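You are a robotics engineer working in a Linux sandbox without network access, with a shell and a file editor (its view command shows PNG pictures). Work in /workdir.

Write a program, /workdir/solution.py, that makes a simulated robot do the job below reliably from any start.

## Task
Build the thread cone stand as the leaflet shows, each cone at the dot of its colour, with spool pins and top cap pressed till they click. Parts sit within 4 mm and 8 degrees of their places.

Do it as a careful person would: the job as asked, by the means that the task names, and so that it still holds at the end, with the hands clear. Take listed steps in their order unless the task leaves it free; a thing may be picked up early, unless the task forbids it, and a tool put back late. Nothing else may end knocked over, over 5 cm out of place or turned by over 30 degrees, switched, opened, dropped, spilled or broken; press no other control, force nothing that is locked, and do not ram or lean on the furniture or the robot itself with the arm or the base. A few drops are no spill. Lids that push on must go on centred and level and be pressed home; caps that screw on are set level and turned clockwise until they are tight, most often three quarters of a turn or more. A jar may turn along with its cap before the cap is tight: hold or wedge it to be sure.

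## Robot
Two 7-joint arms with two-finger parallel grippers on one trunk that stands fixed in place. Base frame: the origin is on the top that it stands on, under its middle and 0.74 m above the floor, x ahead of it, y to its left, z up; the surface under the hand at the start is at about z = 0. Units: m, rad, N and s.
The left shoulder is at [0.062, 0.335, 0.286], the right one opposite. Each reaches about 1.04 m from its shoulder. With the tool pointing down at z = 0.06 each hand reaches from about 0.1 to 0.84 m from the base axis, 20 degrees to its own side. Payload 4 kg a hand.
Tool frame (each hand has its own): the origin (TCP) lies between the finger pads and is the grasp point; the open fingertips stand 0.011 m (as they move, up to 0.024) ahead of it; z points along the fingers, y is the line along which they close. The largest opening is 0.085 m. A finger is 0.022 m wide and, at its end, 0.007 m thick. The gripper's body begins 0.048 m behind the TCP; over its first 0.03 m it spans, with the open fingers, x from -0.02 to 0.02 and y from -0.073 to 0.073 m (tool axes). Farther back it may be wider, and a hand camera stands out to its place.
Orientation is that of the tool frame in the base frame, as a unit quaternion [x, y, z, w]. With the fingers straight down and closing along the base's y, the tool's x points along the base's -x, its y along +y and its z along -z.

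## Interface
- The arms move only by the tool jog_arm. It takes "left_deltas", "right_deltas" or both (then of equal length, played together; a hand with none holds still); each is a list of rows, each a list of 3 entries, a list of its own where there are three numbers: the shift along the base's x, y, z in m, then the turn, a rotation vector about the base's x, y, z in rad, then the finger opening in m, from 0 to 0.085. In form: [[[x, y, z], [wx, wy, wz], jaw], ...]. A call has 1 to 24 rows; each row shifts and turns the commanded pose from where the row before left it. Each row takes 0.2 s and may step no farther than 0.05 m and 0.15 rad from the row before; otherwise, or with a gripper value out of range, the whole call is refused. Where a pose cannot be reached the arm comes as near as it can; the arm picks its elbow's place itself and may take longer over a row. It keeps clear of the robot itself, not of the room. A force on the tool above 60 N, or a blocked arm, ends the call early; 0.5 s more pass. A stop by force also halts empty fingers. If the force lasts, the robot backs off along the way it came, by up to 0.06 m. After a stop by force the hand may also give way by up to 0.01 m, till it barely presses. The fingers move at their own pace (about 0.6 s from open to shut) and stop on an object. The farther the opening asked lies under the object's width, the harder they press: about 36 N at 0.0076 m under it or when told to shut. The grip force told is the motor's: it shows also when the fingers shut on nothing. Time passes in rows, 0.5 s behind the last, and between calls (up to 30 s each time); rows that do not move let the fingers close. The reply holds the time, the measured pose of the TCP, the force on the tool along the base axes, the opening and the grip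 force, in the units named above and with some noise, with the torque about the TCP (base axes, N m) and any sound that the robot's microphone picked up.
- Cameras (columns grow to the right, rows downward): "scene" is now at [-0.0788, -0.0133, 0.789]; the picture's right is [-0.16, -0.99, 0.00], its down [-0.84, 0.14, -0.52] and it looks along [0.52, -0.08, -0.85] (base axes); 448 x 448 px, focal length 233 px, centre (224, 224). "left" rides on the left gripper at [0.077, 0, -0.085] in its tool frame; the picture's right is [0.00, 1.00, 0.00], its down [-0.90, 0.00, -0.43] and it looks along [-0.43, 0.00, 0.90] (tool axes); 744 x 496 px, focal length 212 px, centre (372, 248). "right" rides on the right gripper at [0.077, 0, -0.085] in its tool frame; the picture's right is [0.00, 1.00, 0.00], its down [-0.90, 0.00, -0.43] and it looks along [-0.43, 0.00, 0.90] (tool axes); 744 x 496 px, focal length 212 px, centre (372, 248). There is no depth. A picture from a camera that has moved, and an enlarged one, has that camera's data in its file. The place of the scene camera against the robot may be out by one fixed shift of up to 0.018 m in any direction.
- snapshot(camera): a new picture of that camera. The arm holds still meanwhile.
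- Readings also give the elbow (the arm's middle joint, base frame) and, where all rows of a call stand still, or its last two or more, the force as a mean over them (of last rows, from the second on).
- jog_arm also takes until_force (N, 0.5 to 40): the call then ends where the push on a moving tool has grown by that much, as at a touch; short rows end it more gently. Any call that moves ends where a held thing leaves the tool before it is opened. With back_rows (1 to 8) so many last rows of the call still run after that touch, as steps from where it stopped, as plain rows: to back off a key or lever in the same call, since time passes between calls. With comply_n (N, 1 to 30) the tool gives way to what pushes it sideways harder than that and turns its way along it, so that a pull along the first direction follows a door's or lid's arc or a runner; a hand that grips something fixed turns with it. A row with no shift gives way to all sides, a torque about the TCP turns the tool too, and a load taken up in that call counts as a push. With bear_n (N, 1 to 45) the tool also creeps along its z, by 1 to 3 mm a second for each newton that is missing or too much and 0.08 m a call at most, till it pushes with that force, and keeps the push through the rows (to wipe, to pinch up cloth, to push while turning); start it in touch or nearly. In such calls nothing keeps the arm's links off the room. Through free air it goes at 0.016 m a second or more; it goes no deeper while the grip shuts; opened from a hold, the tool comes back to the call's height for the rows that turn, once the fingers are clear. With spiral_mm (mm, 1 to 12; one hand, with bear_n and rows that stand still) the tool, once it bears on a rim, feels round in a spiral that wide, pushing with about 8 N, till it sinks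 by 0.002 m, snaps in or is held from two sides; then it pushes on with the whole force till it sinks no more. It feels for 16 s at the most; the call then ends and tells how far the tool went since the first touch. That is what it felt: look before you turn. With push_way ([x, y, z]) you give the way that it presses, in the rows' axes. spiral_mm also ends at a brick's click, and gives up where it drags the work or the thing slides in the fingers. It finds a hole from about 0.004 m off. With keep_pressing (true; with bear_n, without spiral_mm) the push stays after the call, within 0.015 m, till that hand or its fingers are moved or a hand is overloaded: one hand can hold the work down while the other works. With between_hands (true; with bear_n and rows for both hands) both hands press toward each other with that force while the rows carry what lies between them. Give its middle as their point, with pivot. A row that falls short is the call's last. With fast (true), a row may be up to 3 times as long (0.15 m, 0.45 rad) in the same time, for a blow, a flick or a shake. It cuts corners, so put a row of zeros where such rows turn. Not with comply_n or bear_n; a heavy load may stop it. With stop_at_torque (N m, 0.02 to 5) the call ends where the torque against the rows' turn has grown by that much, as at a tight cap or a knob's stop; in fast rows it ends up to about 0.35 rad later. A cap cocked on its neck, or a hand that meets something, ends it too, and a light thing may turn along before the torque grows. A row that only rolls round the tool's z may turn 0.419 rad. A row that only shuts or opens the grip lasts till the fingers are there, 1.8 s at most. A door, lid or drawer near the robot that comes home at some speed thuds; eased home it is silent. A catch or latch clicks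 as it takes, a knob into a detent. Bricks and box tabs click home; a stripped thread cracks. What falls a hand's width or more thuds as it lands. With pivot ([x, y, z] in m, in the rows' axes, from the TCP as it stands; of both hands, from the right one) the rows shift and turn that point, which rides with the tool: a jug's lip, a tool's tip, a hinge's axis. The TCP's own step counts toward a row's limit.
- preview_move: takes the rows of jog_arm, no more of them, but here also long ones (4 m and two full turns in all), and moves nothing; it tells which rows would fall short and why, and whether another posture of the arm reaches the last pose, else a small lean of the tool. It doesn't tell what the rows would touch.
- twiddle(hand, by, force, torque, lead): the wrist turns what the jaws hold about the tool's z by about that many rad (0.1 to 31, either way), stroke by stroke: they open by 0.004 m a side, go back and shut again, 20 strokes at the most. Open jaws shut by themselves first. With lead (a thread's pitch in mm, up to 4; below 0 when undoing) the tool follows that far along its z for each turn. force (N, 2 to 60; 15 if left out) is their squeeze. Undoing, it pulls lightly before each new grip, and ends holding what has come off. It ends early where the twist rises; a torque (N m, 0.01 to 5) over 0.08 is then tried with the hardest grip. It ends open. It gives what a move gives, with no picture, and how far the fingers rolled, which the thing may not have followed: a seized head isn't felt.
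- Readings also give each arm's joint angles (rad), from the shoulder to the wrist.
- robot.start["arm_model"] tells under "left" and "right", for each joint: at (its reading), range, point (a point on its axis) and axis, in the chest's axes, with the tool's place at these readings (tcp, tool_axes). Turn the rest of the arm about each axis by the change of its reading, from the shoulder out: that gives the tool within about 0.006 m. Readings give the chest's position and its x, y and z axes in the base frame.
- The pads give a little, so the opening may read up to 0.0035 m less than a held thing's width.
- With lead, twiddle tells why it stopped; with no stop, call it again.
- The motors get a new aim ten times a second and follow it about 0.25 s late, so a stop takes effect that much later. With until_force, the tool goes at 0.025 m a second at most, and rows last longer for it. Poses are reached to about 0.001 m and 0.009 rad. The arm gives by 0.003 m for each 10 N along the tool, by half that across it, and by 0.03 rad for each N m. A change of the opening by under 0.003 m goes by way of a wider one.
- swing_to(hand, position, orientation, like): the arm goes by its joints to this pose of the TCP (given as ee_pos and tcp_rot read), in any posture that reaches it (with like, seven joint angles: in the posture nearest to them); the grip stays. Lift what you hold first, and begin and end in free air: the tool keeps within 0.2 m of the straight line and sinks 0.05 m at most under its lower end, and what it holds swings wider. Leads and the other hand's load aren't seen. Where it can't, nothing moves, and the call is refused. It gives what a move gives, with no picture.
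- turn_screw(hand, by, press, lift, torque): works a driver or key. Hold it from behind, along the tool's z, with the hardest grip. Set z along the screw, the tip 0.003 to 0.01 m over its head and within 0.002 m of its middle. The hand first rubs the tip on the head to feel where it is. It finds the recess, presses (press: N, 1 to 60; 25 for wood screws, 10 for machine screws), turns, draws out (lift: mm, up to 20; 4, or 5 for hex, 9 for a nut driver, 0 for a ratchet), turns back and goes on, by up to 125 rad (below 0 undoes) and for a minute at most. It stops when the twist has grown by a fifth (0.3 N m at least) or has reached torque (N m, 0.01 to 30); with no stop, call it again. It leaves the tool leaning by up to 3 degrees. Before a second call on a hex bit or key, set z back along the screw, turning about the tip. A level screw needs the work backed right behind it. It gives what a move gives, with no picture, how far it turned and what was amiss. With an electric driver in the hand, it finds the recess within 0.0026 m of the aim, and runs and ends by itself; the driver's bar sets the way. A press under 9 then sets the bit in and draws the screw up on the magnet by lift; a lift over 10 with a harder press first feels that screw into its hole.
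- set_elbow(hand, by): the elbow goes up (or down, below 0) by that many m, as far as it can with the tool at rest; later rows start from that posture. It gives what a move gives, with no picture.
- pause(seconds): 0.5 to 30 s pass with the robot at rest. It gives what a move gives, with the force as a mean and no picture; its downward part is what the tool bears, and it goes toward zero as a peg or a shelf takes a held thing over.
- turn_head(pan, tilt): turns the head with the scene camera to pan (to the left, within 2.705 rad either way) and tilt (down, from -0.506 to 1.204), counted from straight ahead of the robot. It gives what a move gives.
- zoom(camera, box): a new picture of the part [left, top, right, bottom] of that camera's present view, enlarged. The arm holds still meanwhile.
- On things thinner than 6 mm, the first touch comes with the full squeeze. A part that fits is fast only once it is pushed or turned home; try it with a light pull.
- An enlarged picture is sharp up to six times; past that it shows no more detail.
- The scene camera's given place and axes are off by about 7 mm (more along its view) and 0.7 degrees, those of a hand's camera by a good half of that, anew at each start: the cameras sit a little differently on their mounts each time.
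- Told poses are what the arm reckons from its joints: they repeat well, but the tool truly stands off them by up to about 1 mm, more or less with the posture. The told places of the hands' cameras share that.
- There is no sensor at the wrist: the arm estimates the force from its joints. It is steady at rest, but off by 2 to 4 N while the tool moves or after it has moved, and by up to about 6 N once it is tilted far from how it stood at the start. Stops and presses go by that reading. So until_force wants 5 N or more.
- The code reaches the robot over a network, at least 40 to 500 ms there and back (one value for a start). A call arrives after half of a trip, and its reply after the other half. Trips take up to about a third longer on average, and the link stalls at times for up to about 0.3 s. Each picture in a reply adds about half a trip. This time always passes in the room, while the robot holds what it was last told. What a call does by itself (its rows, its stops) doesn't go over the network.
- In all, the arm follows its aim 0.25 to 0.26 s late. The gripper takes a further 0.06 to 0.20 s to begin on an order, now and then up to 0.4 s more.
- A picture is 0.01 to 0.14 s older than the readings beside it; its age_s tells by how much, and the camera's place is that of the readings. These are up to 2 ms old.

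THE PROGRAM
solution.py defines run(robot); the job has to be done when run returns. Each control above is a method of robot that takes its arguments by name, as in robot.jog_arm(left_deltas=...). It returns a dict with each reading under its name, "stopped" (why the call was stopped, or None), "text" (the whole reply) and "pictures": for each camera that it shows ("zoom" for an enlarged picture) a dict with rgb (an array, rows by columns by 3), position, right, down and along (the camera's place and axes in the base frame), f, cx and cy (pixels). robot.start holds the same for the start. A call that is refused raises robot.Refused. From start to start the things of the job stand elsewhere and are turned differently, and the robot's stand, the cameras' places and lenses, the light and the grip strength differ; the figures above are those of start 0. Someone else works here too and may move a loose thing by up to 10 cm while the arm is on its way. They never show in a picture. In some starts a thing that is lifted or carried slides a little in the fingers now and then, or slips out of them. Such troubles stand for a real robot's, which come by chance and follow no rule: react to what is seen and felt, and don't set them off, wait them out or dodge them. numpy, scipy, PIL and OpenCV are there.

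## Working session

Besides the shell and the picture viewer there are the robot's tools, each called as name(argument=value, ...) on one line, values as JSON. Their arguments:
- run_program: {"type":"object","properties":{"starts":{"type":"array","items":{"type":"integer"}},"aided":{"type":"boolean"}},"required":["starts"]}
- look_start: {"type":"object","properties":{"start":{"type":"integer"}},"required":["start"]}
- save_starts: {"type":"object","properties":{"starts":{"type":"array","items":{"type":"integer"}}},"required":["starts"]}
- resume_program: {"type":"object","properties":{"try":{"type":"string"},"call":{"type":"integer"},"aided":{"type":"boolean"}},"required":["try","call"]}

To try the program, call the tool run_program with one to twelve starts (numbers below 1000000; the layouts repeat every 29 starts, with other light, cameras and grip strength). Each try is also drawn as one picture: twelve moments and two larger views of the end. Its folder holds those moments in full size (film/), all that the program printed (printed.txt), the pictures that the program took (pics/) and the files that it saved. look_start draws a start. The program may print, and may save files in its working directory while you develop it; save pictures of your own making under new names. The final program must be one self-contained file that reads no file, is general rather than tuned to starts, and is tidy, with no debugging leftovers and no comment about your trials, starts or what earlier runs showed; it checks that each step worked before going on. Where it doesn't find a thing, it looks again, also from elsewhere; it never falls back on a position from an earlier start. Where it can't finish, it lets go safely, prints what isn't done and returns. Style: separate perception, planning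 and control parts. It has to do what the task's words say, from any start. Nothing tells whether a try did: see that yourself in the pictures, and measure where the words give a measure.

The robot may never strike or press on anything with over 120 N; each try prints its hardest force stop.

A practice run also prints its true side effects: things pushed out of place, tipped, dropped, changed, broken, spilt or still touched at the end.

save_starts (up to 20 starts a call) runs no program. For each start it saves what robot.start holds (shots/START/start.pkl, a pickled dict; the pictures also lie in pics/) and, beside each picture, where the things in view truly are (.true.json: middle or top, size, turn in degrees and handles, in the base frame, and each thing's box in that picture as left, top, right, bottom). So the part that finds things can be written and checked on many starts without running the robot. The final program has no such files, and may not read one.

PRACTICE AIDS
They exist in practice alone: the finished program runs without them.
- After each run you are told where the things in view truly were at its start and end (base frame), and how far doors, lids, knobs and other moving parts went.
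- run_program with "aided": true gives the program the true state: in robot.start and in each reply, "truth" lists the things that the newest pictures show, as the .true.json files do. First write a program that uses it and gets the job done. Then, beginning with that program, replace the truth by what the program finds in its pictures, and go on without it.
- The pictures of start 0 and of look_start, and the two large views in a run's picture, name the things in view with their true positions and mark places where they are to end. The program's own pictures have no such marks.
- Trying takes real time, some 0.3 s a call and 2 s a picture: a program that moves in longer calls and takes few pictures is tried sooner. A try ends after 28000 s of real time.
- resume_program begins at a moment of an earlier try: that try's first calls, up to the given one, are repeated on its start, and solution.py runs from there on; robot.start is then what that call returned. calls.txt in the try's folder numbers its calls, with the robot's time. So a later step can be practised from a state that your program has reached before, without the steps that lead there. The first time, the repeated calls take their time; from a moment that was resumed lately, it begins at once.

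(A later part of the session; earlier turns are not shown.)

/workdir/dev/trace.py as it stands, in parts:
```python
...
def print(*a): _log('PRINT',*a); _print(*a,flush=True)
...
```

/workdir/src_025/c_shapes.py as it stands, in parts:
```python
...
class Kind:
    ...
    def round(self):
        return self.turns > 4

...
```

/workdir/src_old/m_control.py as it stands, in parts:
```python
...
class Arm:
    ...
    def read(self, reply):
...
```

run_program(starts=[69,47,48,41,44,45,31,46])

```text
start 69: the program ran to its end; ended at 1168 s after 549 calls; force stops 0; side effects: none; picture: runs/025_start69/film.png
truly, at the start (base frame, m): cone holder middle [0.062, 0.132, 0.017], turned 64.0 degrees; yellow thread cone middle [0.43, -0.25, 0.062], turned -46.0 degrees; cone holder middle [0.227, 0.19, 0.023], turned 71.0 degrees; red thread cone middle [0.402, -0.384, 0.059], turned -106.0 degrees; cone holder middle [0.072, -0.073, 0.017], turned -131.0 degrees; green thread cone middle [0.359, 0.337, 0.06], turned -55.0 degrees; cone holder middle [0.204, -0.191, 0.023], turned -118.0 degrees; blue thread cone middle [0.466, 0.185, 0.062], turned -90.0 degrees; lower mast middle [0.451, 0.005, 0.059], turned -90.0 degrees; mast joiner middle [0.391, 0.217, 0.03], turned 125.0 degrees; upper mast middle [0.451, -0.045, 0.058], turned -90.0 degrees; thread guide bar middle [0.409, -0.054, 0.011], turned 85.0 degrees; spool pin middle [0.451, 0.105, 0.051], turned -90.0 degrees; spool pin middle [0.451, 0.055, 0.051], turned -90.0 degrees; spool pin middle [0.451, -0.095, 0.051], turned -90.0 degrees; spool pin middle [0.451, -0.145, 0.051], turned -90.0 degrees
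truly, at the end (base frame, m): yellow thread cone middle [0.332, 0.099, 0.08], turned -1.0 degrees; red thread cone middle [0.332, 0.029, 0.08], turned 15.0 degrees; green thread cone middle [0.332, -0.067, 0.08], turned -160.0 degrees; blue thread cone middle [0.333, -0.138, 0.08], turned -165.0 degrees; mast joiner middle [0.331, -0.02, 0.131], turned 90.0 degrees; thread guide bar middle [0.331, -0.019, 0.223], turned 90.0 degrees; top cap middle [0.331, -0.019, 0.238], turned -106.0 degrees
The stand is built.

start 47: the program ran to its end; ended at 808 s after 472 calls; force stops 0; side effects: none; picture: runs/025_start47/film.png
truly, at the start (base frame, m): cone holder middle [0.24, 0.249, 0.023], turned 106.0 degrees; yellow thread cone middle [0.508, -0.284, 0.062], turned 127.0 degrees; cone holder middle [0.365, 0.404, 0.017], turned 41.0 degrees; red thread cone middle [0.347, -0.326, 0.062], turned 10.0 degrees; cone holder middle [0.427, -0.245, 0.023], turned 23.0 degrees; green thread cone middle [0.411, 0.275, 0.062], turned -90.0 degrees; cone holder middle [0.498, -0.143, 0.023], turned 60.0 degrees; blue thread cone middle [0.441, 0.164, 0.062], turned 19.0 degrees; lower mast middle [0.451, 0.005, 0.059], turned -90.0 degrees; mast joiner middle [0.511, 0.259, 0.03], turned 176.0 degrees; upper mast middle [0.451, -0.045, 0.058], turned -90.0 degrees; thread guide bar middle [0.166, -0.087, 0.011], turned -117.0 degrees; spool pin middle [0.451, 0.105, 0.051], turned -90.0 degrees; spool pin middle [0.451, 0.055, 0.051], turned -90.0 degrees; spool pin middle [0.451, -0.095, 0.051], turned -90.0 degrees; spool pin middle [0.451, -0.145, 0.051], turned -90.0 degrees
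truly, at the end (base frame, m): yellow thread cone middle [0.332, 0.098, 0.08], turned -173.0 degrees; red thread cone middle [0.332, 0.03, 0.08], turned 70.0 degrees; green thread cone middle [0.331, -0.068, 0.08], turned -150.0 degrees; blue thread cone middle [0.331, -0.139, 0.08], turned -26.0 degrees; lower mast middle [0.331, -0.02, 0.077], turned -90.0 degrees; mast joiner middle [0.331, -0.02, 0.131], turned 180.0 degrees; thread guide bar middle [0.332, -0.02, 0.223], turned -90.0 degrees; top cap middle [0.331, -0.02, 0.238], turned 53.0 degrees
The stand is built.

start 48: the program ran to its end; ended at 936 s after 573 calls; force stops 0; side effects: none; picture: runs/025_start48/film.png
truly, at the start (base frame, m): cone holder middle [0.26, 0.101, 0.017], turned 176.0 degrees; yellow thread cone middle [0.866, 0.189, 0.062], turned -121.0 degrees; cone holder middle [0.594, -0.059, 0.023], turned 14.0 degrees; red thread cone middle [0.948, 0.031, 0.062], turned -77.0 degrees; cone holder middle [0.581, 0.213, 0.023], turned -51.0 degrees; green thread cone middle [0.339, 0.087, 0.062], turned -72.0 degrees; cone holder middle [0.69, -0.207, 0.017], turned -78.0 degrees; blue thread cone middle [0.436, 0.13, 0.062], turned 7.0 degrees; lower mast middle [0.595, 0.151, 0.059], turned 0.0 degrees; mast joiner middle [0.576, -0.196, 0.024], turned -102.0 degrees; upper mast middle [0.645, 0.151, 0.058], turned 0.0 degrees; thread guide bar middle [0.366, -0.116, 0.011], turned 157.0 degrees; spool pin middle [0.495, 0.151, 0.051], turned 0.0 degrees; spool pin middle [0.545, 0.151, 0.051], turned 0.0 degrees; spool pin middle [0.695, 0.151, 0.051], turned 0.0 degrees; spool pin middle [0.745, 0.151, 0.051], turned 0.0 degrees
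truly, at the end (base frame, m): cone holder middle [0.739, 0.031, 0.041], turned 175.0 degrees; yellow thread cone middle [0.503, 0.031, 0.08], turned -168.0 degrees; red thread cone middle [0.573, 0.03, 0.08], turned 12.0 degrees; cone holder middle [0.573, 0.031, 0.041], turned -129.0 degrees; green thread cone middle [0.669, 0.03, 0.08], turned -163.0 degrees; cone holder middle [0.669, 0.031, 0.041], turned -64.0 degrees; blue thread cone middle [0.74, 0.031, 0.08], turned 6.0 degrees; upper mast middle [0.621, 0.031, 0.184], turned -1.0 degrees; thread guide bar middle [0.62, 0.032, 0.223], turned 0.0 degrees; spool pin middle [0.668, 0.031, 0.049], turned 0.0 degrees; spool pin middle [0.738, 0.031, 0.049], turned -30.0 degrees; top cap middle [0.621, 0.031, 0.239], turned -44.0 degrees
Trouble: the seat of the red cone was not made out.
The stand is built.

start 41: the program ran to its end; ended at 1045 s after 603 calls; force stops 0; side effects: none; picture: runs/025_start41/film.png
truly, at the start (base frame, m): cone holder middle [0.22, -0.107, 0.021], turned 132.0 degrees; yellow thread cone middle [0.756, 0.158, 0.062], turned 71.0 degrees; cone holder middle [0.553, -0.18, 0.023], turned 148.0 degrees; red thread cone middle [0.868, 0.046, 0.062], turned 0.0 degrees; cone holder middle [0.95, 0.111, 0.017], turned -55.0 degrees; green thread cone middle [0.246, 0.07, 0.062], turned 113.0 degrees; cone holder middle [0.707, -0.322, 0.017], turned -156.0 degrees; blue thread cone middle [0.373, 0.133, 0.062], turned -67.0 degrees; lower mast middle [0.545, 0.101, 0.059], turned 0.0 degrees; mast joiner middle [0.48, -0.216, 0.024], turned 1.0 degrees; upper mast middle [0.595, 0.101, 0.058], turned 0.0 degrees; thread guide bar middle [0.508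, -0.104, 0.011], turned -175.0 degrees; spool pin middle [0.445, 0.101, 0.051], turned 0.0 degrees; spool pin middle [0.495, 0.101, 0.051], turned 0.0 degrees; spool pin middle [0.645, 0.101, 0.051], turned 0.0 degrees; spool pin middle [0.695, 0.101, 0.051], turned 0.0 degrees
truly, at the end (base frame, m): yellow thread cone middle [0.454, -0.018, 0.08], turned 12.0 degrees; red thread cone middle [0.522, -0.018, 0.08], turned 90.0 degrees; cone holder middle [0.688, -0.019, 0.041], turned -25.0 degrees; green thread cone middle [0.62, -0.019, 0.08], turned 67.0 degrees; blue thread cone middle [0.688, -0.019, 0.08], turned -22.0 degrees; thread guide bar middle [0.569, -0.018, 0.223], turned -180.0 degrees; top cap middle [0.569, -0.019, 0.238], turned 10.0 degrees
Trouble: the cone holder slipped out of the fingers.
The stand is built.

start 44: the program ran to its end; ended at 614 s after 284 calls; force stops 0; side effects: none; picture: runs/025_start44/film.png
truly, at the start (base frame, m): cone holder middle [0.469, -0.147, 0.023], turned -59.0 degrees; yellow thread cone middle [0.752, 0.143, 0.062], turned 84.0 degrees; cone holder middle [0.251, -0.019, 0.023], turned 49.0 degrees; red thread cone middle [0.936, 0.033, 0.059], turned 175.0 degrees; cone holder middle [0.836, -0.097, 0.023], turned 125.0 degrees; green thread cone middle [0.256, 0.07, 0.062], turned 144.0 degrees; cone holder middle [0.595, -0.148, 0.023], turned -115.0 degrees; blue thread cone middle [0.365, 0.116, 0.062], turned 0.0 degrees; lower mast middle [0.545, 0.101, 0.059], turned 0.0 degrees; mast joiner middle [0.17, -0.112, 0.024], turned 2.0 degrees; upper mast middle [0.595, 0.101, 0.058], turned 0.0 degrees; thread guide bar middle [0.647, -0.262, 0.005],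 turned -164.0 degrees; spool pin middle [0.445, 0.101, 0.051], turned 0.0 degrees; spool pin middle [0.495, 0.101, 0.051], turned 0.0 degrees; spool pin middle [0.645, 0.101, 0.051], turned 0.0 degrees; spool pin middle [0.695, 0.101, 0.051], turned 0.0 degrees
truly, at the end (base frame, m): yellow thread cone middle [0.452, -0.018, 0.08], turned 24.0 degrees; cone holder middle [0.688, -0.019, 0.041], turned 94.0 degrees; red thread cone middle [1.07, 0.001, 0.025], turned -66.0 degrees; cone holder middle [0.618, -0.019, 0.041], turned 95.0 degrees; green thread cone middle [0.256, 0.07, 0.062], turned 144.0 degrees; blue thread cone middle [0.365, 0.116, 0.062], turned 0.0 degrees; lower mast middle [0.545, 0.101, 0.059], turned 0.0 degrees; mast joiner middle [0.17, -0.112, 0.024], turned 2.0 degrees; thread guide bar middle [0.647, -0.262, 0.005], turned -164.0 degrees; top cap middle [0.846, -0.178, 0.016], turned -18.0 degrees
Trouble: the right arm did not get through: it fell short.
Trouble: the red cone slipped out of the fingers.
Trouble: the right arm finds no way.
Trouble: the right arm finds no way.
Trouble: the right arm finds no way.
Trouble: the right arm finds no way.
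Stopped: the right arm finds no way.
Not in place: red cone, green cone, blue cone, lower mast, mast joiner, upper mast, guide bar, top cap.

start 45: the program ran to its end; ended at 769 s after 448 calls; force stops 0; side effects: none; picture: runs/025_start45/film.png
truly, at the start (base frame, m): cone holder middle [0.545, -0.141, 0.023], turned -70.0 degrees; yellow thread cone middle [0.751, 0.129, 0.062], turned 18.0 degrees; cone holder middle [0.317, 0.019, 0.023], turned 150.0 degrees; red thread cone middle [0.886, 0.006, 0.062], turned -150.0 degrees; cone holder middle [0.665, -0.118, 0.023], turned 121.0 degrees; green thread cone middle [0.174, 0.11, 0.056], turned -144.0 degrees; cone holder middle [0.786, 0.028, 0.023], turned -138.0 degrees; blue thread cone middle [0.338, 0.136, 0.062], turned 53.0 degrees; lower mast middle [0.545, 0.101, 0.059], turned 0.0 degrees; mast joiner middle [0.696, 0.054, 0.03], turned -129.0 degrees; upper mast middle [0.595, 0.101, 0.058], turned 0.0 degrees; thread guide bar middle [0.43, -0.277, 0.005], turned 16.0 degrees; spool pin middle [0.445, 0.101, 0.051], turned 0.0 degrees; spool pin middle [0.495, 0.101, 0.051], turned 0.0 degrees; spool pin middle [0.645, 0.101, 0.051], turned 0.0 degrees; spool pin middle [0.695, 0.101, 0.051], turned 0.0 degrees
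truly, at the end (base frame, m): yellow thread cone middle [0.452, -0.019, 0.08], turned -42.0 degrees; red thread cone middle [0.523, -0.019, 0.08], turned -60.0 degrees; green thread cone middle [0.619, -0.019, 0.08], turned 155.0 degrees; blue thread cone middle [0.69, -0.019, 0.08], turned 68.0 degrees; lower mast middle [0.57, -0.019, 0.077], turned 0.0 degrees; mast joiner middle [0.57, -0.019, 0.131], turned -90.0 degrees; upper mast middle [0.57, -0.018, 0.184], turned 0.0 degrees; thread guide bar middle [0.57, -0.018, 0.223], turned 0.0 degrees; top cap middle [0.57, -0.018, 0.238], turned -67.0 degrees
The stand is built.

start 31: the program ran to its end; ended at 1014 s after 473 calls; force stops 0; side effects: none; picture: runs/025_start31/film.png
truly, at the start (base frame, m): cone holder middle [0.342, 0.202, 0.023], turned 145.0 degrees; yellow thread cone middle [0.498, -0.293, 0.062], turned -91.0 degrees; cone holder middle [0.41, 0.09, 0.023], turned -3.0 degrees; red thread cone middle [0.4, -0.426, 0.056], turned 29.0 degrees; cone holder middle [0.083, -0.22, 0.017], turned -134.0 degrees; green thread cone middle [0.398, 0.293, 0.062], turned 31.0 degrees; cone holder middle [0.237, -0.393, 0.017], turned -70.0 degrees; blue thread cone middle [0.431, 0.177, 0.062], turned -76.0 degrees; lower mast middle [0.451, 0.005, 0.059], turned -90.0 degrees; mast joiner middle [0.168, -0.087, 0.03], turned 79.0 degrees; upper mast middle [0.451, -0.045, 0.058], turned -90.0 degrees; thread guide bar middle [0.185, 0.082, 0.011], turned -56.0 degrees; spool pin middle [0.451, 0.105, 0.051], turned -90.0 degrees; spool pin middle [0.451, 0.055, 0.051], turned -90.0 degrees; spool pin middle [0.451, -0.095, 0.051], turned -90.0 degrees; spool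 pin middle [0.451, -0.145, 0.051], turned -90.0 degrees
truly, at the end (base frame, m): cone holder middle [0.332, 0.028, 0.041], turned 85.0 degrees; yellow thread cone middle [0.332, 0.098, 0.08], turned -31.0 degrees; red thread cone middle [0.332, 0.029, 0.08], turned 103.0 degrees; cone holder middle [0.332, -0.067, 0.041], turned -152.0 degrees; green thread cone middle [0.332, -0.067, 0.08], turned -29.0 degrees; blue thread cone middle [0.333, -0.138, 0.08], turned -120.0 degrees; mast joiner middle [0.332, -0.02, 0.131], turned 90.0 degrees; thread guide bar middle [0.332, -0.021, 0.223], turned -90.0 degrees; top cap middle [0.332, -0.021, 0.238], turned -127.0 degrees
The stand is built.

start 46: the program crashed; ended at 9 s after 6 calls; force stops 0; side effects: none; picture: runs/025_start46/film.png
truly, at the start (base frame, m): cone holder middle [0.538, -0.199, 0.017], turned -80.0 degrees; yellow thread cone middle [0.852, 0.184, 0.062], turned 81.0 degrees; cone holder middle [0.532, 0.196, 0.023], turned -100.0 degrees; red thread cone middle [0.875, 0.033, 0.062], turned -179.0 degrees; cone holder middle [0.857, -0.177, 0.017], turned 39.0 degrees; green thread cone middle [0.258, 0.114, 0.059], turned 97.0 degrees; cone holder middle [0.6, -0.195, 0.017], turned -77.0 degrees; blue thread cone middle [0.416, 0.151, 0.062], turned -151.0 degrees; lower mast middle [0.595, 0.151, 0.059], turned 0.0 degrees; mast joiner middle [0.63, 0.106, 0.03], turned -72.0 degrees; upper mast middle [0.645, 0.151, 0.058], turned 0.0 degrees; thread guide bar middle [0.62, -0.084, 0.011], turned 2.0 degrees; spool pin middle [0.495, 0.151, 0.051], turned 0.0 degrees; spool pin middle [0.545, 0.151, 0.051], turned 0.0 degrees; spool pin middle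 [0.695, 0.151, 0.051], turned 0.0 degrees; spool pin middle [0.745, 0.151, 0.051], turned 0.0 degrees
truly, at the end (base frame, m): cone holder middle [0.538, -0.199, 0.017], turned -80.0 degrees; yellow thread cone middle [0.852, 0.184, 0.062], turned 81.0 degrees; cone holder middle [0.532, 0.196, 0.023], turned -100.0 degrees; red thread cone middle [0.875, 0.033, 0.062], turned -179.0 degrees; cone holder middle [0.857, -0.177, 0.017], turned 39.0 degrees; green thread cone middle [0.258, 0.114, 0.059], turned 97.0 degrees; cone holder middle [0.6, -0.195, 0.017], turned -77.0 degrees; blue thread cone middle [0.416, 0.151, 0.062], turned -151.0 degrees; lower mast middle [0.595, 0.151, 0.059], turned 0.0 degrees; mast joiner middle [0.63, 0.106, 0.03], turned -72.0 degrees; upper mast middle [0.645, 0.151, 0.058], turned 0.0 degrees; thread guide bar middle [0.62, -0.084, 0.011], turned 2.0 degrees; spool pin middle [0.495, 0.151, 0.051], turned 0.0 degrees; spool pin middle [0.545, 0.151, 0.051], turned 0.0 degrees; spool pin middle [0.695, 0.151, 0.051], turned 0.0 degrees; spool pin middle [0.745, 0.151, 0.051], turned 0.0 degrees
Not in place: all parts.
Traceback (most recent call last):
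  File "solution.py", line 2458, in run
    try: _run(_Spy(robot))
         ~~~~^^^^^^^^^^^^^
  File "solution.py", line 2360, in run
    builder.build()
    ~~~~~~~~~~~~~^^
  File "solution.py", line 2335, in build
    self.survey()
    ~~~~~~~~~~~^^
  File "solution.py", line 2399, in g
    t=time.process_time(); r=f(*a,**k)
                             ~^^^^^^^^
  File "solution.py", line 1887, in survey
    views, plate, colours, board = self.find_stand()
                                   ~~~~~~~~~~~~~~~^^
  File "solution.py", line 1914, in find_stand
    views = self.scene_views()
  File "solution.py", line 1924, in scene_views
    return [self.eyes.take("scene")] + [self.eyes.take("scene", rectangle(0.25, 0.27, 0.03, (x, y)))
            ~~~~~~~~~~~~~~^^^^^^^^^
  File "solution.py", line 2399, in g
    t=time.process_time(); r=f(*a,**k)
                             ~^^^^^^^^
  File "solution.py", line 1232, in take
    view.masks = colour_masks(view, self.mat["scene"] if self.mat[camera] is None else self.mat[camera])
                 ~~~~~~~~~~~~^^^^^^^^^^^^^^^^^^^^^^^^^^^^^^^^^^^^^^^^^^^^^^^^^^^^^^^^^^^^^^^^^^^^^^^^^^^
  File "solution.py", line 638, in colour_masks
    tone = np.log((cv2.GaussianBlur(view.rgb.astype(np.float32), (0, 0), 0.8) + 4) / reference)
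                  ~~~~~~~~~~~~~~~~~~~~~~~~~~~~~~~~~~~~~~~~~~~~~~~~~~~~~~~~~~~~~~~~~^~~~~~~~~~~
TypeError: unsupported operand type(s) for /: 'float' and 'NoneType'
```

```bash
cd /workdir; cat src/e_colour.py; ls runs/025_start46/pics; ls shots | sort -n | tr '\n' ' '; awk '/STEP red cone/{p=1} p' runs/025_start44/log.txt | cut -c1-250 | head -90
```

```text
def mat_colour(rgb):
    """The pink mat's colour in a picture, or None where too little of it shows."""
    colour = cv2.blur(rgb, (3, 3))[::2, ::2].astype(np.float32) + 4
    red, green, blue = np.log(colour).transpose(2, 0, 1)
    magenta = red + blue - 2 * green
    pink = (magenta > 0.2) & (magenta < 0.52) & (red - blue > 0) & (red - blue < 0.47) & (colour[..., 0] > 55)
    pink = cv2.erode(pink.astype(np.uint8), np.ones((3, 3), np.uint8)) > 0
    if pink.mean() < 0.01:
        return None
    colour = colour[pink]
    light = colour.sum(axis=1)
    return np.median(colour[light >= np.percentile(light, 40)], axis=0)


def colour_masks(view, reference):
    """Sorts the pixels by material; colours count relative to the mat's, which cancels the cast."""
    tone = np.log((cv2.GaussianBlur(view.rgb.astype(np.float32), (0, 0), 0.8) + 4) / reference)
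    light, red, blue = tone.mean(axis=2), tone[..., 0] - tone[..., 1], tone[..., 2] - tone[..., 1]
    neutral = (red > -0.42) & (red < -0.11) & (np.abs(blue) < 0.13)
    return {
        "mat": (np.abs(red) < 0.13) & (np.abs(blue) < 0.11) & (light > -0.7),
        "yellow": (blue < -0.58) & (np.abs(red + 0.03) < 0.14),
        "red": (red > 0.3) & (blue > -0.22),
        "green": (red < -0.48) & (blue < -0.2),
        "blue": (red < -0.25) & (blue > 0.2),
        "brass": (blue < -0.42) & (red > -0.23) & (red < 0.4) & (light > -1.3),
        "grey": neutral & (blue - red > 0.12) & (light > -0.85) & (light < 0.12),
        "black": (light < -0.5) & (red > -0.5) & (red < 0) & (np.abs(blue) < 0.2),
        "steel": narrow_or_bright(view, neutral, light),
    }


def narrow_or_bright(view, mask, light):
    """What is left of a mask without its broad, evenly lit areas."""
    size = int(np.clip(0.024 * view.scale(view.on_level(view.centre, 0.0)), 5, 120)) | 1
    disc = cv2.getStructuringElement(cv2.MORPH_ELLIPSE, (size, size))
    broad = cv2.morphologyEx(mask.astype(np.uint8), cv2.MORPH_OPEN, disc)
    around_it = cv2.medianBlur((light * 50 + 150).clip(0, 255).astype(np.uint8), size) / 50 - 3
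    return mask & ((cv2.dilate(broad, np.ones((3, 3), np.uint8)) == 0) | (light > around_it + 0.2))


def seen_area(view, pixel, area, z):
    """The level area at height z that so many pixels cover."""
    middle, right, below = view.on_level(pixel + np.array([[0, 0], [1, 0], [0, 1]]), z)
    return area * abs(np.cross(right - middle, below - middle)[2])


def find_dots(view, colour):
    """The places of the patches that have the colour and the size of a dot on the plate."""
    top = MAT_TOP + PLATE_TOP
    _, _, stats, centres = cv2.connectedComponentsWithStats(view.masks[colour].astype(np.uint8))
    return [view.on_level(centre, top) for centre, area in zip(centres[1:], stats[1:, cv2.CC_STAT_AREA])
            if area >= 4 and 0.3 < seen_area(view, centre, area, top) / (np.pi * DOT_RADIUS ** 2) < 2.6][:12]


def find_plate(view):
    """The plate's pose and the colours of its dots in the order of HOLES_X, or None."""
    best = None
    for row in map(np.array, itertools.product(*(find_dots(view, colour) for colour in COLOURS))):
        middle = row.mean(axis=0)
        along = unit(row[np.linalg.norm(row - middle, axis=1).argmax()] - middle)
        order = np.argsort((row - middle) @ along)
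        if np.abs(row[order] - middle - np.outer(HOLES_X, along)).max() > 0.008:
            continue
        for sign in (1, -1):
            pose = upright(middle - PLATE_TOP * Z, np.arctan2(sign * along[1], sign * along[0]))
            pose = pose.shifted(-DOTS_Y * pose.R[:, 1])
            fit = fit_shape(PLATE, pose, [view], [0.004, 0.004, 0.005, 0, 0, 0.01])
            if fit.support > 0.35 and (best is None or fit.support > best[0].support):
                best = fit, [COLOURS[i] for i in order[::sign]]
    return best and (best[0].pose.at_height(MAT_TOP), best[1])


def find_board(view, plate):
    """The pose of the board that the plate stands on, from the outline of its mat, or None."""
    mat = cv2.morphologyEx((view.masks["mat"] & ~view.blind).astype(np.uint8), cv2.MORPH_OPEN, np.ones((3, 3)))
    spots = view.on_level(np.argwhere(mat)[:, ::-1], MAT_TOP)
    spots = spots[np.linalg.norm(spots - plate.p, axis=1) < 0.6]
    if len(spots) < 500:
        return None
    best = None
    for yaw in plate.yaw + np.linspace(-0.3, 0.3, 13):
        local, middle, count = upright(plate.p, yaw).to_local(spots), np.zeros(3), 0
        for axis, half in enumerate(MAT_HALF):
            shifts = np.arange(-0.15, 0.15, 0.004)
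            ordered = np.sort(local[:, axis])
            inside = np.searchsorted(ordered, shifts + half) - np.searchsorted(ordered, shifts - half)
            middle[axis], count = shifts[inside > 0.997 * inside.max()].mean(), count + inside.max()
        if best is None or count > best[0]:
            best = count, (upright(plate.p, yaw) @ Pose(middle)).at_height(0)
    fit = fit_shape(BOARD, best[1], [view], [0.012, 0.012, 0.008, 0.01, 0.01, 0.03], screens=[(PLATE, plate)])
    return fit.pose if fit.support > 0.2 else None


def calibrate(views, plate):
    """A hand camera's true place on its mount and the plate's pose, from views of the plate."""
    marks = np.array([(x, y, PLATE_TOP) for x in HOLES_X for y in (0, DOTS_Y)])
    seen = []
    for view in views:
        fit = fit_shape(PLATE, plate, [view], [0.005, 0.005, 0.005, 0.005, 0.005, 0.02])
        fit = fit_shape(PLATE, fit.pose, [view], [0.001, 0.001, 0.001, 0.01, 0.01, 0.005])
        if fit.support > 0.4 and fit.shown > 0.5:
            seen.append((view, view.project(fit.pose.to_world(marks))))
    if len(seen) < 3:
        return None

    def poses(x):
        return Pose(x[:3], rot(x[3:6])), upright(plate.p + [x[6], x[7], 0], plate.yaw + x[8])

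    def misfit(x):
        mount, base = poses(x)
        slack = x[9:].reshape(-1, 6)
        errors = [x[:3] / 0.004, x[3:6] / 0.008, (slack / ([0.0003] * 3 + [0.0008] * 3)).ravel()]
        for (view, pixels), give in zip(seen, slack):
            q = (view.told @ mount @ Pose(give[:3], rot(give[3:]))).to_local(base.to_world(marks))
            errors.append((view.centre + view.f * q[:, :2] / q[:, 2:] - pixels).ravel() / 0.2)
        return np.concatenate(errors)

    solution = least_squares(misfit, np.zeros(9 + 6 * len(seen)), x_scale=0.001)
    return poses(solution.x) if solution.cost < 60 * len(seen) else None


000_left.json
000_left.png
000_right.json
000_right.png
000_scene.json
000_scene.png
007_scene.json
007_scene.png
0 1 2 3 4 5 6 7 8 9 10 11 12 13 14 15 16 17 18 19 [503s c248] == STEP red cone -0.048
[503s c248]   choose red cone(0.938,0.033,0.056 T0 r0.71)  right cost 5.4 pitch 55 tooltilt 55 open 0.068 hold [-14.7   0.   93.3]  cpu 0.4
[503s c248]   look right [0.938 0.033 0.054]
[509s c252]   inspected v70 red cone(0.937,0.032,0.059 T8 r0.84) cpu 0.9
[509s c252]   choose red cone(0.937,0.032,0.059 T8 r0.84) insp right cost 5.9 pitch 70 tooltilt 62 open 0.068 hold [-13.4   0.   87.9]  cpu 0.5
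[523s c256] PRINT Trouble: the right arm did not get through: it fell short.
[523s c256] == STEP red cone -0.048
[523s c256]   choose red cone(0.937,0.032,0.059 T8 r0.84) insp left cost 6.5 pitch -55 tooltilt 47 open 0.068 hold [ 7.6  0.  88.3] STAGE cpu 2.7
[523s c256]   park right
[545s c265]    fit refit yellow cone v72 d [-0.8  3.1 -0.3] rot [ 0.3 -0.3 -0. ] sup 0.81 shown 1.00
[555s c269]   take True width 0.0477 q [ 0.4  1.2  0.2  0.7 -0.2  0.4 -0. ]
[555s c269]   set_down left
[558s c271]     jog_arm {} ['heard: thud', 'stopped in row 8 (left hand): the held thing left the tool; the commanded pose is now the measured one']
[562s c273] PRINT Trouble: the red cone slipped out of the fingers.
[562s c273] == STEP red cone -0.048
[562s c273]   park left
[578s c280]   view_of [ 0.85 -0.01  0.01] v73
[578s c280]   choose red cone(1.068,0.002,0.025 T95 r0.65) NO WAYS
[578s c280]   look right [1.067 0.002 0.025]
[578s c280] PRINT Trouble: the right arm finds no way.
[578s c280] == STEP red cone -0.048
[578s c280]   choose red cone(1.068,0.002,0.025 T95 r0.65) NO WAYS
[578s c280]   look right [1.067 0.002 0.025]
[578s c280] PRINT Trouble: the right arm finds no way.
[578s c280] == STEP red cone -0.048
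[578s c280]   choose red cone(1.068,0.002,0.025 T95 r0.65) NO WAYS
[578s c280]   look right [1.067 0.002 0.025]
[578s c280] PRINT Trouble: the right arm finds no way.
[578s c280] == STEP red cone -0.048
[578s c280]   choose red cone(1.068,0.002,0.025 T95 r0.65) NO WAYS
[578s c280]   look right [1.067 0.002 0.025]
[578s c280] PRINT Trouble: the right arm finds no way.
[578s c280] == STEP red cone -0.048
[578s c280]   choose red cone(1.068,0.002,0.025 T95 r0.65) NO WAYS
[578s c280]   look right [1.067 0.002 0.025]
[578s c280] PRINT Stopped: the right arm finds no way.
[578s c280]   park right
[614s c284] PRINT Not in place: red cone, green cone, blue cone, lower mast, mast joiner, upper mast, guide bar, top cap.
[614s c284] end, cpu 88
```

View /workdir/runs/025_start44/film.png

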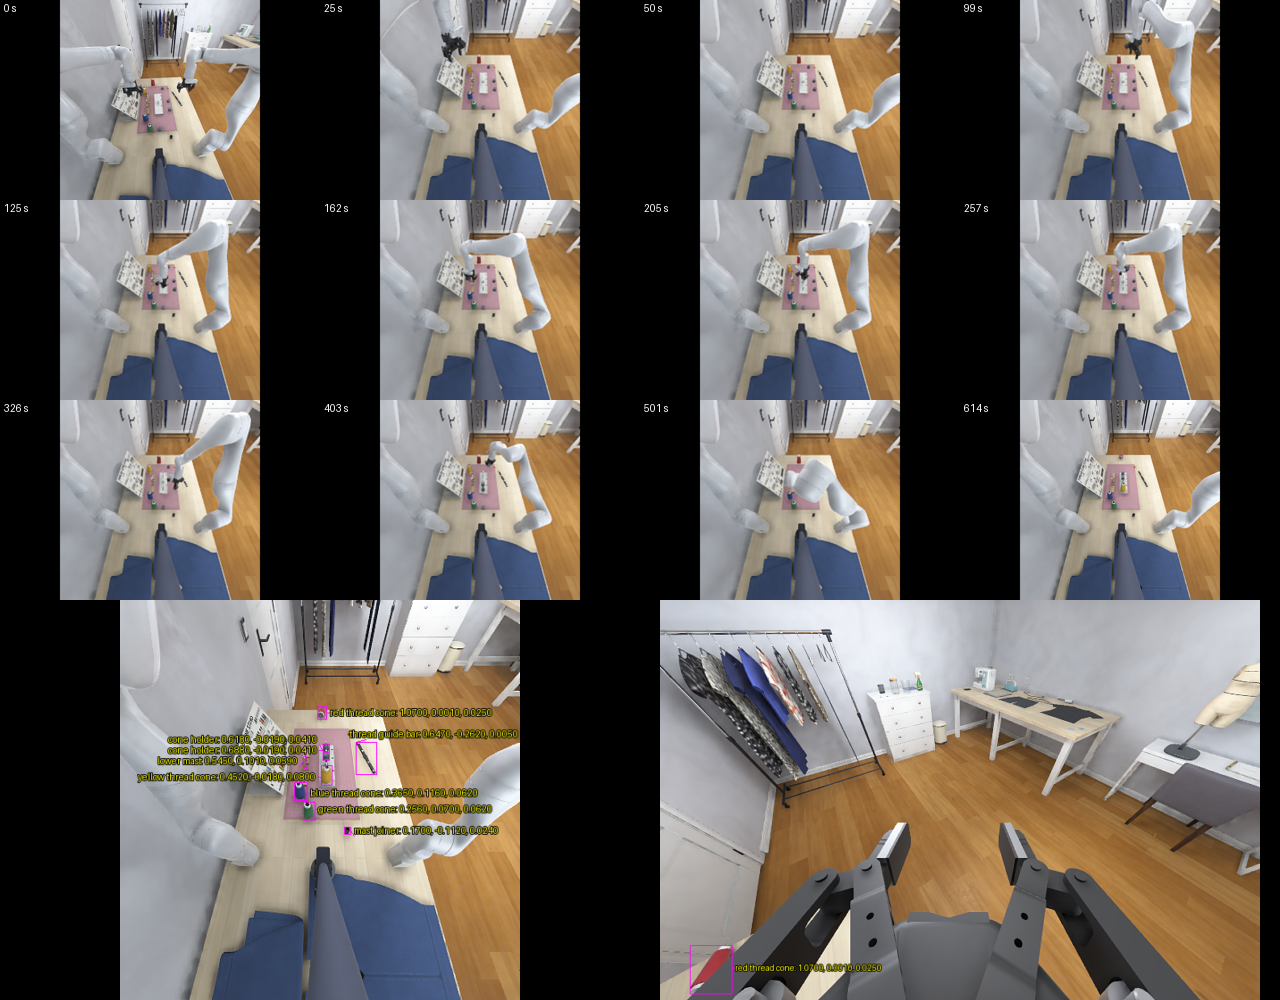

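save_starts(starts=[46,116,117,118,119,120,121,122,123,124,125,126,127,128,129,130,131,132,133,135])

```text
shots/46: start.pkl, pics/000_scene.true.json, pics/000_right.true.json, pics/000_left.true.json
shots/116: start.pkl, pics/000_scene.true.json, pics/000_right.true.json, pics/000_left.true.json
shots/117: start.pkl, pics/000_scene.true.json, pics/000_right.true.json, pics/000_left.true.json
shots/118: start.pkl, pics/000_scene.true.json, pics/000_right.true.json, pics/000_left.true.json
shots/119: start.pkl, pics/000_scene.true.json, pics/000_right.true.json, pics/000_left.true.json
shots/120: start.pkl, pics/000_scene.true.json, pics/000_right.true.json, pics/000_left.true.json
shots/121: start.pkl, pics/000_scene.true.json, pics/000_right.true.json, pics/000_left.true.json
shots/122: start.pkl, pics/000_scene.true.json, pics/000_right.true.json, pics/000_left.true.json
shots/123: start.pkl, pics/000_scene.true.json, pics/000_right.true.json, pics/000_left.true.json
shots/124: start.pkl, pics/000_scene.true.json, pics/000_right.true.json, pics/000_left.true.json
shots/125: start.pkl, pics/000_scene.true.json, pics/000_right.true.json, pics/000_left.true.json
shots/126: start.pkl, pics/000_scene.true.json, pics/000_right.true.json, pics/000_left.true.json
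shots/127: start.pkl, pics/000_scene.true.json, pics/000_right.true.json, pics/000_left.true.json
shots/128: start.pkl, pics/000_scene.true.json, pics/000_right.true.json, pics/000_left.true.json
shots/129: start.pkl, pics/000_scene.true.json, pics/000_right.true.json, pics/000_left.true.json
shots/130: start.pkl, pics/000_scene.true.json, pics/000_right.true.json, pics/000_left.true.json
shots/131: start.pkl, pics/000_scene.true.json, pics/000_right.true.json, pics/000_left.true.json
shots/132: start.pkl, pics/000_scene.true.json, pics/000_right.true.json, pics/000_left.true.json
shots/133: start.pkl, pics/000_scene.true.json, pics/000_right.true.json, pics/000_left.true.json
shots/135: start.pkl, pics/000_scene.true.json, pics/000_right.true.json, pics/000_left.true.json
```

View /workdir/runs/025_start46/pics/007_scene.png

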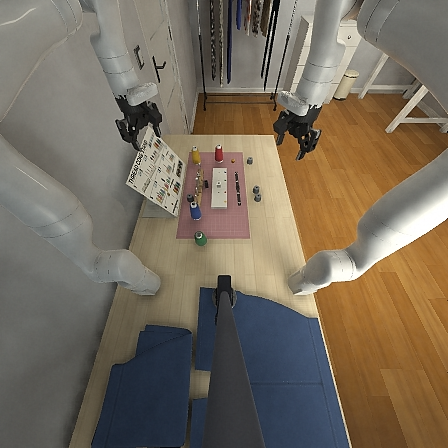

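```bash
cd /workdir/dev; cat > mat.py <<'EOF'
exec(open('/workdir/dev/lib.py').read())
for s in sorted(map(int,os.listdir('/workdir/shots'))):
    d=pickle.load(open(f'/workdir/shots/{s}/start.pkl','rb')); out=[]
    for c in ('scene','left','right'):
        rgb=np.asarray(d['pictures'][c]['rgb'],np.uint8)
        colour = cv2.blur(rgb, (3, 3))[::2, ::2].astype(np.float32) + 4
        red, green, blue = np.log(colour).transpose(2, 0, 1)
        magenta = red + blue - 2 * green
        pink = (magenta > 0.2) & (magenta < 0.52) & (red - blue > 0) & (red - blue < 0.47) & (colour[..., 0] > 55)
        pink = cv2.erode(pink.astype(np.uint8), np.ones((3, 3), np.uint8)) > 0
        if pink.sum()<10: out.append(f'{c[0]} none'.ljust(44)); continue
        col=colour[pink]; light=col.sum(axis=1); m=np.median(col[light >= np.percentile(light, 40)], axis=0); l=np.log(m)
        out.append(f'{c[0]} {pink.mean()*100:5.1f}% {m.round().astype(int)} m{l[0]+l[2]-2*l[1]:.2f} rb{l[0]-l[2]:.2f}'.ljust(44))
    print(str(s).rjust(3),*out)
EOF
timeout 200 python3 mat.py; cat ../runs/025_start44/calls.txt | sed -n '250,275p'
```

```text
  0 s   3.8% [137 108 119] m0.33 rb0.14          l  13.6% [140 111 121] m0.32 rb0.15          r  13.9% [122  96 105] m0.33 rb0.15         
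  1 s   3.4% [145 112 117] m0.30 rb0.21          l  18.1% [167 132 138] m0.28 rb0.19          r  18.1% [186 144 150] m0.30 rb0.22         
  2 s   2.8% [167 126 129] m0.31 rb0.26          l  15.5% [151 118 125] m0.30 rb0.19          r  13.3% [172 129 131] m0.30 rb0.27         
  3 s   3.5% [156 120 125] m0.30 rb0.22          l  20.4% [149 119 127] m0.29 rb0.16          r  15.4% [173 134 139] m0.29 rb0.22         
  4 s   2.2% [144 111 119] m0.33 rb0.19          l  15.7% [150 115 122] m0.32 rb0.21          r  17.9% [147 112 118] m0.32 rb0.22         
  5 s   3.0% [150 112 110] m0.27 rb0.31          l  19.1% [172 135 136] m0.25 rb0.23          r  15.3% [183 142 142] m0.25 rb0.25         
  6 s   2.5% [156 121 126] m0.29 rb0.21          l  18.0% [154 131 142] m0.24 rb0.08          r  18.0% [190 147 150] m0.28 rb0.24         
  7 s   1.9% [129 100 106] m0.31 rb0.20          l  14.4% [126  96  99] m0.30 rb0.24          r  13.9% [156 121 124] m0.28 rb0.23         
  8 s   1.7% [177 133 131] m0.27 rb0.30          l  12.6% [205 148 140] m0.27 rb0.38          r  13.9% [194 146 142] m0.26 rb0.31         
  9 s   2.7% [193 149 154] m0.29 rb0.23          l  20.8% [210 164 171] m0.29 rb0.21          r  15.2% [179 138 143] m0.30 rb0.22         
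 10 s   2.7% [169 126 130] m0.32 rb0.27          l  15.2% [198 143 143] m0.33 rb0.33          r  21.7% [179 137 142] m0.30 rb0.23         
 11 s   3.5% [177 127 122] m0.29 rb0.37          l  14.6% [158 126 127] m0.23 rb0.22          r  16.8% [185 146 150] m0.26 rb0.21         
 12 s   2.1% [172 132 138] m0.31 rb0.22          l  15.6% [155 117 123] m0.33 rb0.23          r  10.0% [146 109 113] m0.33 rb0.26         
 13 s   3.1% [131  97 101] m0.34 rb0.26          l  16.6% [155 119 127] m0.33 rb0.20          r  12.6% [157 121 125] m0.29 rb0.23         
 14 s   1.7% [161 127 132] m0.28 rb0.20          l  12.4% [182 145 151] m0.27 rb0.19          r  12.5% [173 144 151] m0.23 rb0.14         
 15 s   1.5% [169 126 131] m0.33 rb0.25          l  10.9% [167 129 139] m0.33 rb0.18          r   8.0% [157 122 130] m0.32 rb0.19         
 16 s   1.6% [156 123 135] m0.33 rb0.14          l  12.7% [151 111 120] m0.39 rb0.23          r  12.0% [123  95 104] m0.35 rb0.17         
 17 s   1.2% [175 140 147] m0.27 rb0.17          l   8.0% [171 134 141] m0.29 rb0.19          r   9.4% [141 114 123] m0.29 rb0.14         
 18 s   1.8% [152 122 130] m0.28 rb0.16          l  16.6% [150 122 132] m0.29 rb0.13          r  13.9% [143 116 125] m0.28 rb0.13         
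 19 s   2.2% [177 140 145] m0.27 rb0.20          l   9.0% [184 143 149] m0.29 rb0.21          r   8.3% [141 110 117] m0.31 rb0.19         
 46 s   1.0% [152 115 110] m0.23 rb0.32          l  13.9% [140 104 103] m0.29 rb0.31          r   6.5% [160 118 117] m0.30 rb0.31         
116 s   2.0% [140 113 120] m0.27 rb0.15          l  16.9% [173 141 148] m0.25 rb0.16          r  12.9% [153 122 128] m0.27 rb0.18         
117 s   2.4% [151 123 135] m0.30 rb0.11          l  20.2% [167 137 151] m0.30 rb0.10          r  16.2% [162 136 152] m0.29 rb0.06         
118 s   1.1% [131 110 129] m0.33 rb0.02          l  21.5% [145 121 139] m0.32 rb0.04          r  12.4% [148 118 134] m0.35 rb0.10         
119 s   2.7% [156 122 123] m0.25 rb0.24          l  14.9% [159 123 123] m0.26 rb0.26          r  14.4% [163 125 123] m0.25 rb0.28         
120 s   1.9% [137 105 114] m0.35 rb0.18          l  15.8% [146 113 121] m0.32 rb0.19          r  12.9% [170 132 140] m0.31 rb0.19         
121 s   3.6% [150 121 129] m0.28 rb0.15          l  18.7% [168 128 132] m0.30 rb0.24          r  16.4% [156 120 124] m0.30 rb0.23         
122 s   2.8% [149 113 117] m0.31 rb0.24          l  23.6% [136 103 106] m0.31 rb0.25          r  15.9% [192 149 152] m0.27 rb0.23         
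123 s   2.7% [145 112 113] m0.27 rb0.25          l  16.9% [184 145 147] m0.25 rb0.22          r  17.3% [167 126 123] m0.26 rb0.31         
124 s   1.0% [172 140 143] m0.23 rb0.18          l  18.2% [173 133 129] m0.23 rb0.29          r  11.6% [181 138 133] m0.23 rb0.31         
125 s   1.9% [151 114 120] m0.33 rb0.23          l  18.9% [172 133 142] m0.32 rb0.19          r  15.7% [153 117 122] m0.31 rb0.23         
126 s   2.3% [136 110 118] m0.28 rb0.14          l  15.3% [150 114 119] m0.32 rb0.23          r  17.9% [158 122 127] m0.30 rb0.22         
127 s   3.0% [148 114 117] m0.29 rb0.24          l  20.9% [168 130 131] m0.26 rb0.25          r  16.0% [165 123 122] m0.29 rb0.30         
128 s   1.2% [175 145 161] m0.29 rb0.08          l  12.8% [138 110 121] m0.32 rb0.13          r  10.5% [148 119 132] m0.32 rb0.11         
129 s   2.8% [123  97 105] m0.32 rb0.16          l  13.7% [140 104 109] m0.34 rb0.25          r  15.8% [137 112 124] m0.30 rb0.10         
130 s   3.8% [146 108 111] m0.33 rb0.27          l  13.4% [139  99  97] m0.32 rb0.36          r  14.6% [165 125 126] m0.29 rb0.27         
131 s   1.1% [165 138 148] m0.25 rb0.11          l   9.3% [177 144 149] m0.24 rb0.17          r  11.5% [188 149 161] m0.31 rb0.16         
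132 s   1.7% [181 140 145] m0.28 rb0.22          l  10.0% [162 122 125] m0.31 rb0.26          r   9.1% [186 142 142] m0.27 rb0.27         
133 s   1.7% [193 149 157] m0.31 rb0.21          l  14.2% [178 142 155] m0.31 rb0.14          r  14.5% [192 150 163] m0.33 rb0.16         
135 s   2.1% [177 135 142] m0.32 rb0.22          l  11.3% [162 126 136] m0.33 rb0.17          r  11.4% [146 111 118] m0.34 rb0.21         
250 509.0 s jog_arm
251 509.4 s snapshot
252 510.3 s zoom
253 512.5 s preview_move
254 517.2 s jog_arm
255 521.8 s jog_arm
256 523.1 s jog_arm
257 526.4 s preview_move
258 531.9 s jog_arm
259 536.4 s jog_arm
260 537.8 s jog_arm
261 538.3 s preview_move
262 544.0 s jog_arm
263 545.3 s jog_arm
264 545.7 s snapshot
265 546.6 s zoom
266 548.4 s jog_arm
267 551.5 s jog_arm
268 553.7 s jog_arm
269 555.4 s jog_arm
270 556.0 s preview_move
271 558.4 s jog_arm
272 559.7 s jog_arm
273 561.6 s jog_arm
274 562.4 s preview_move
275 567.4 s jog_arm
```

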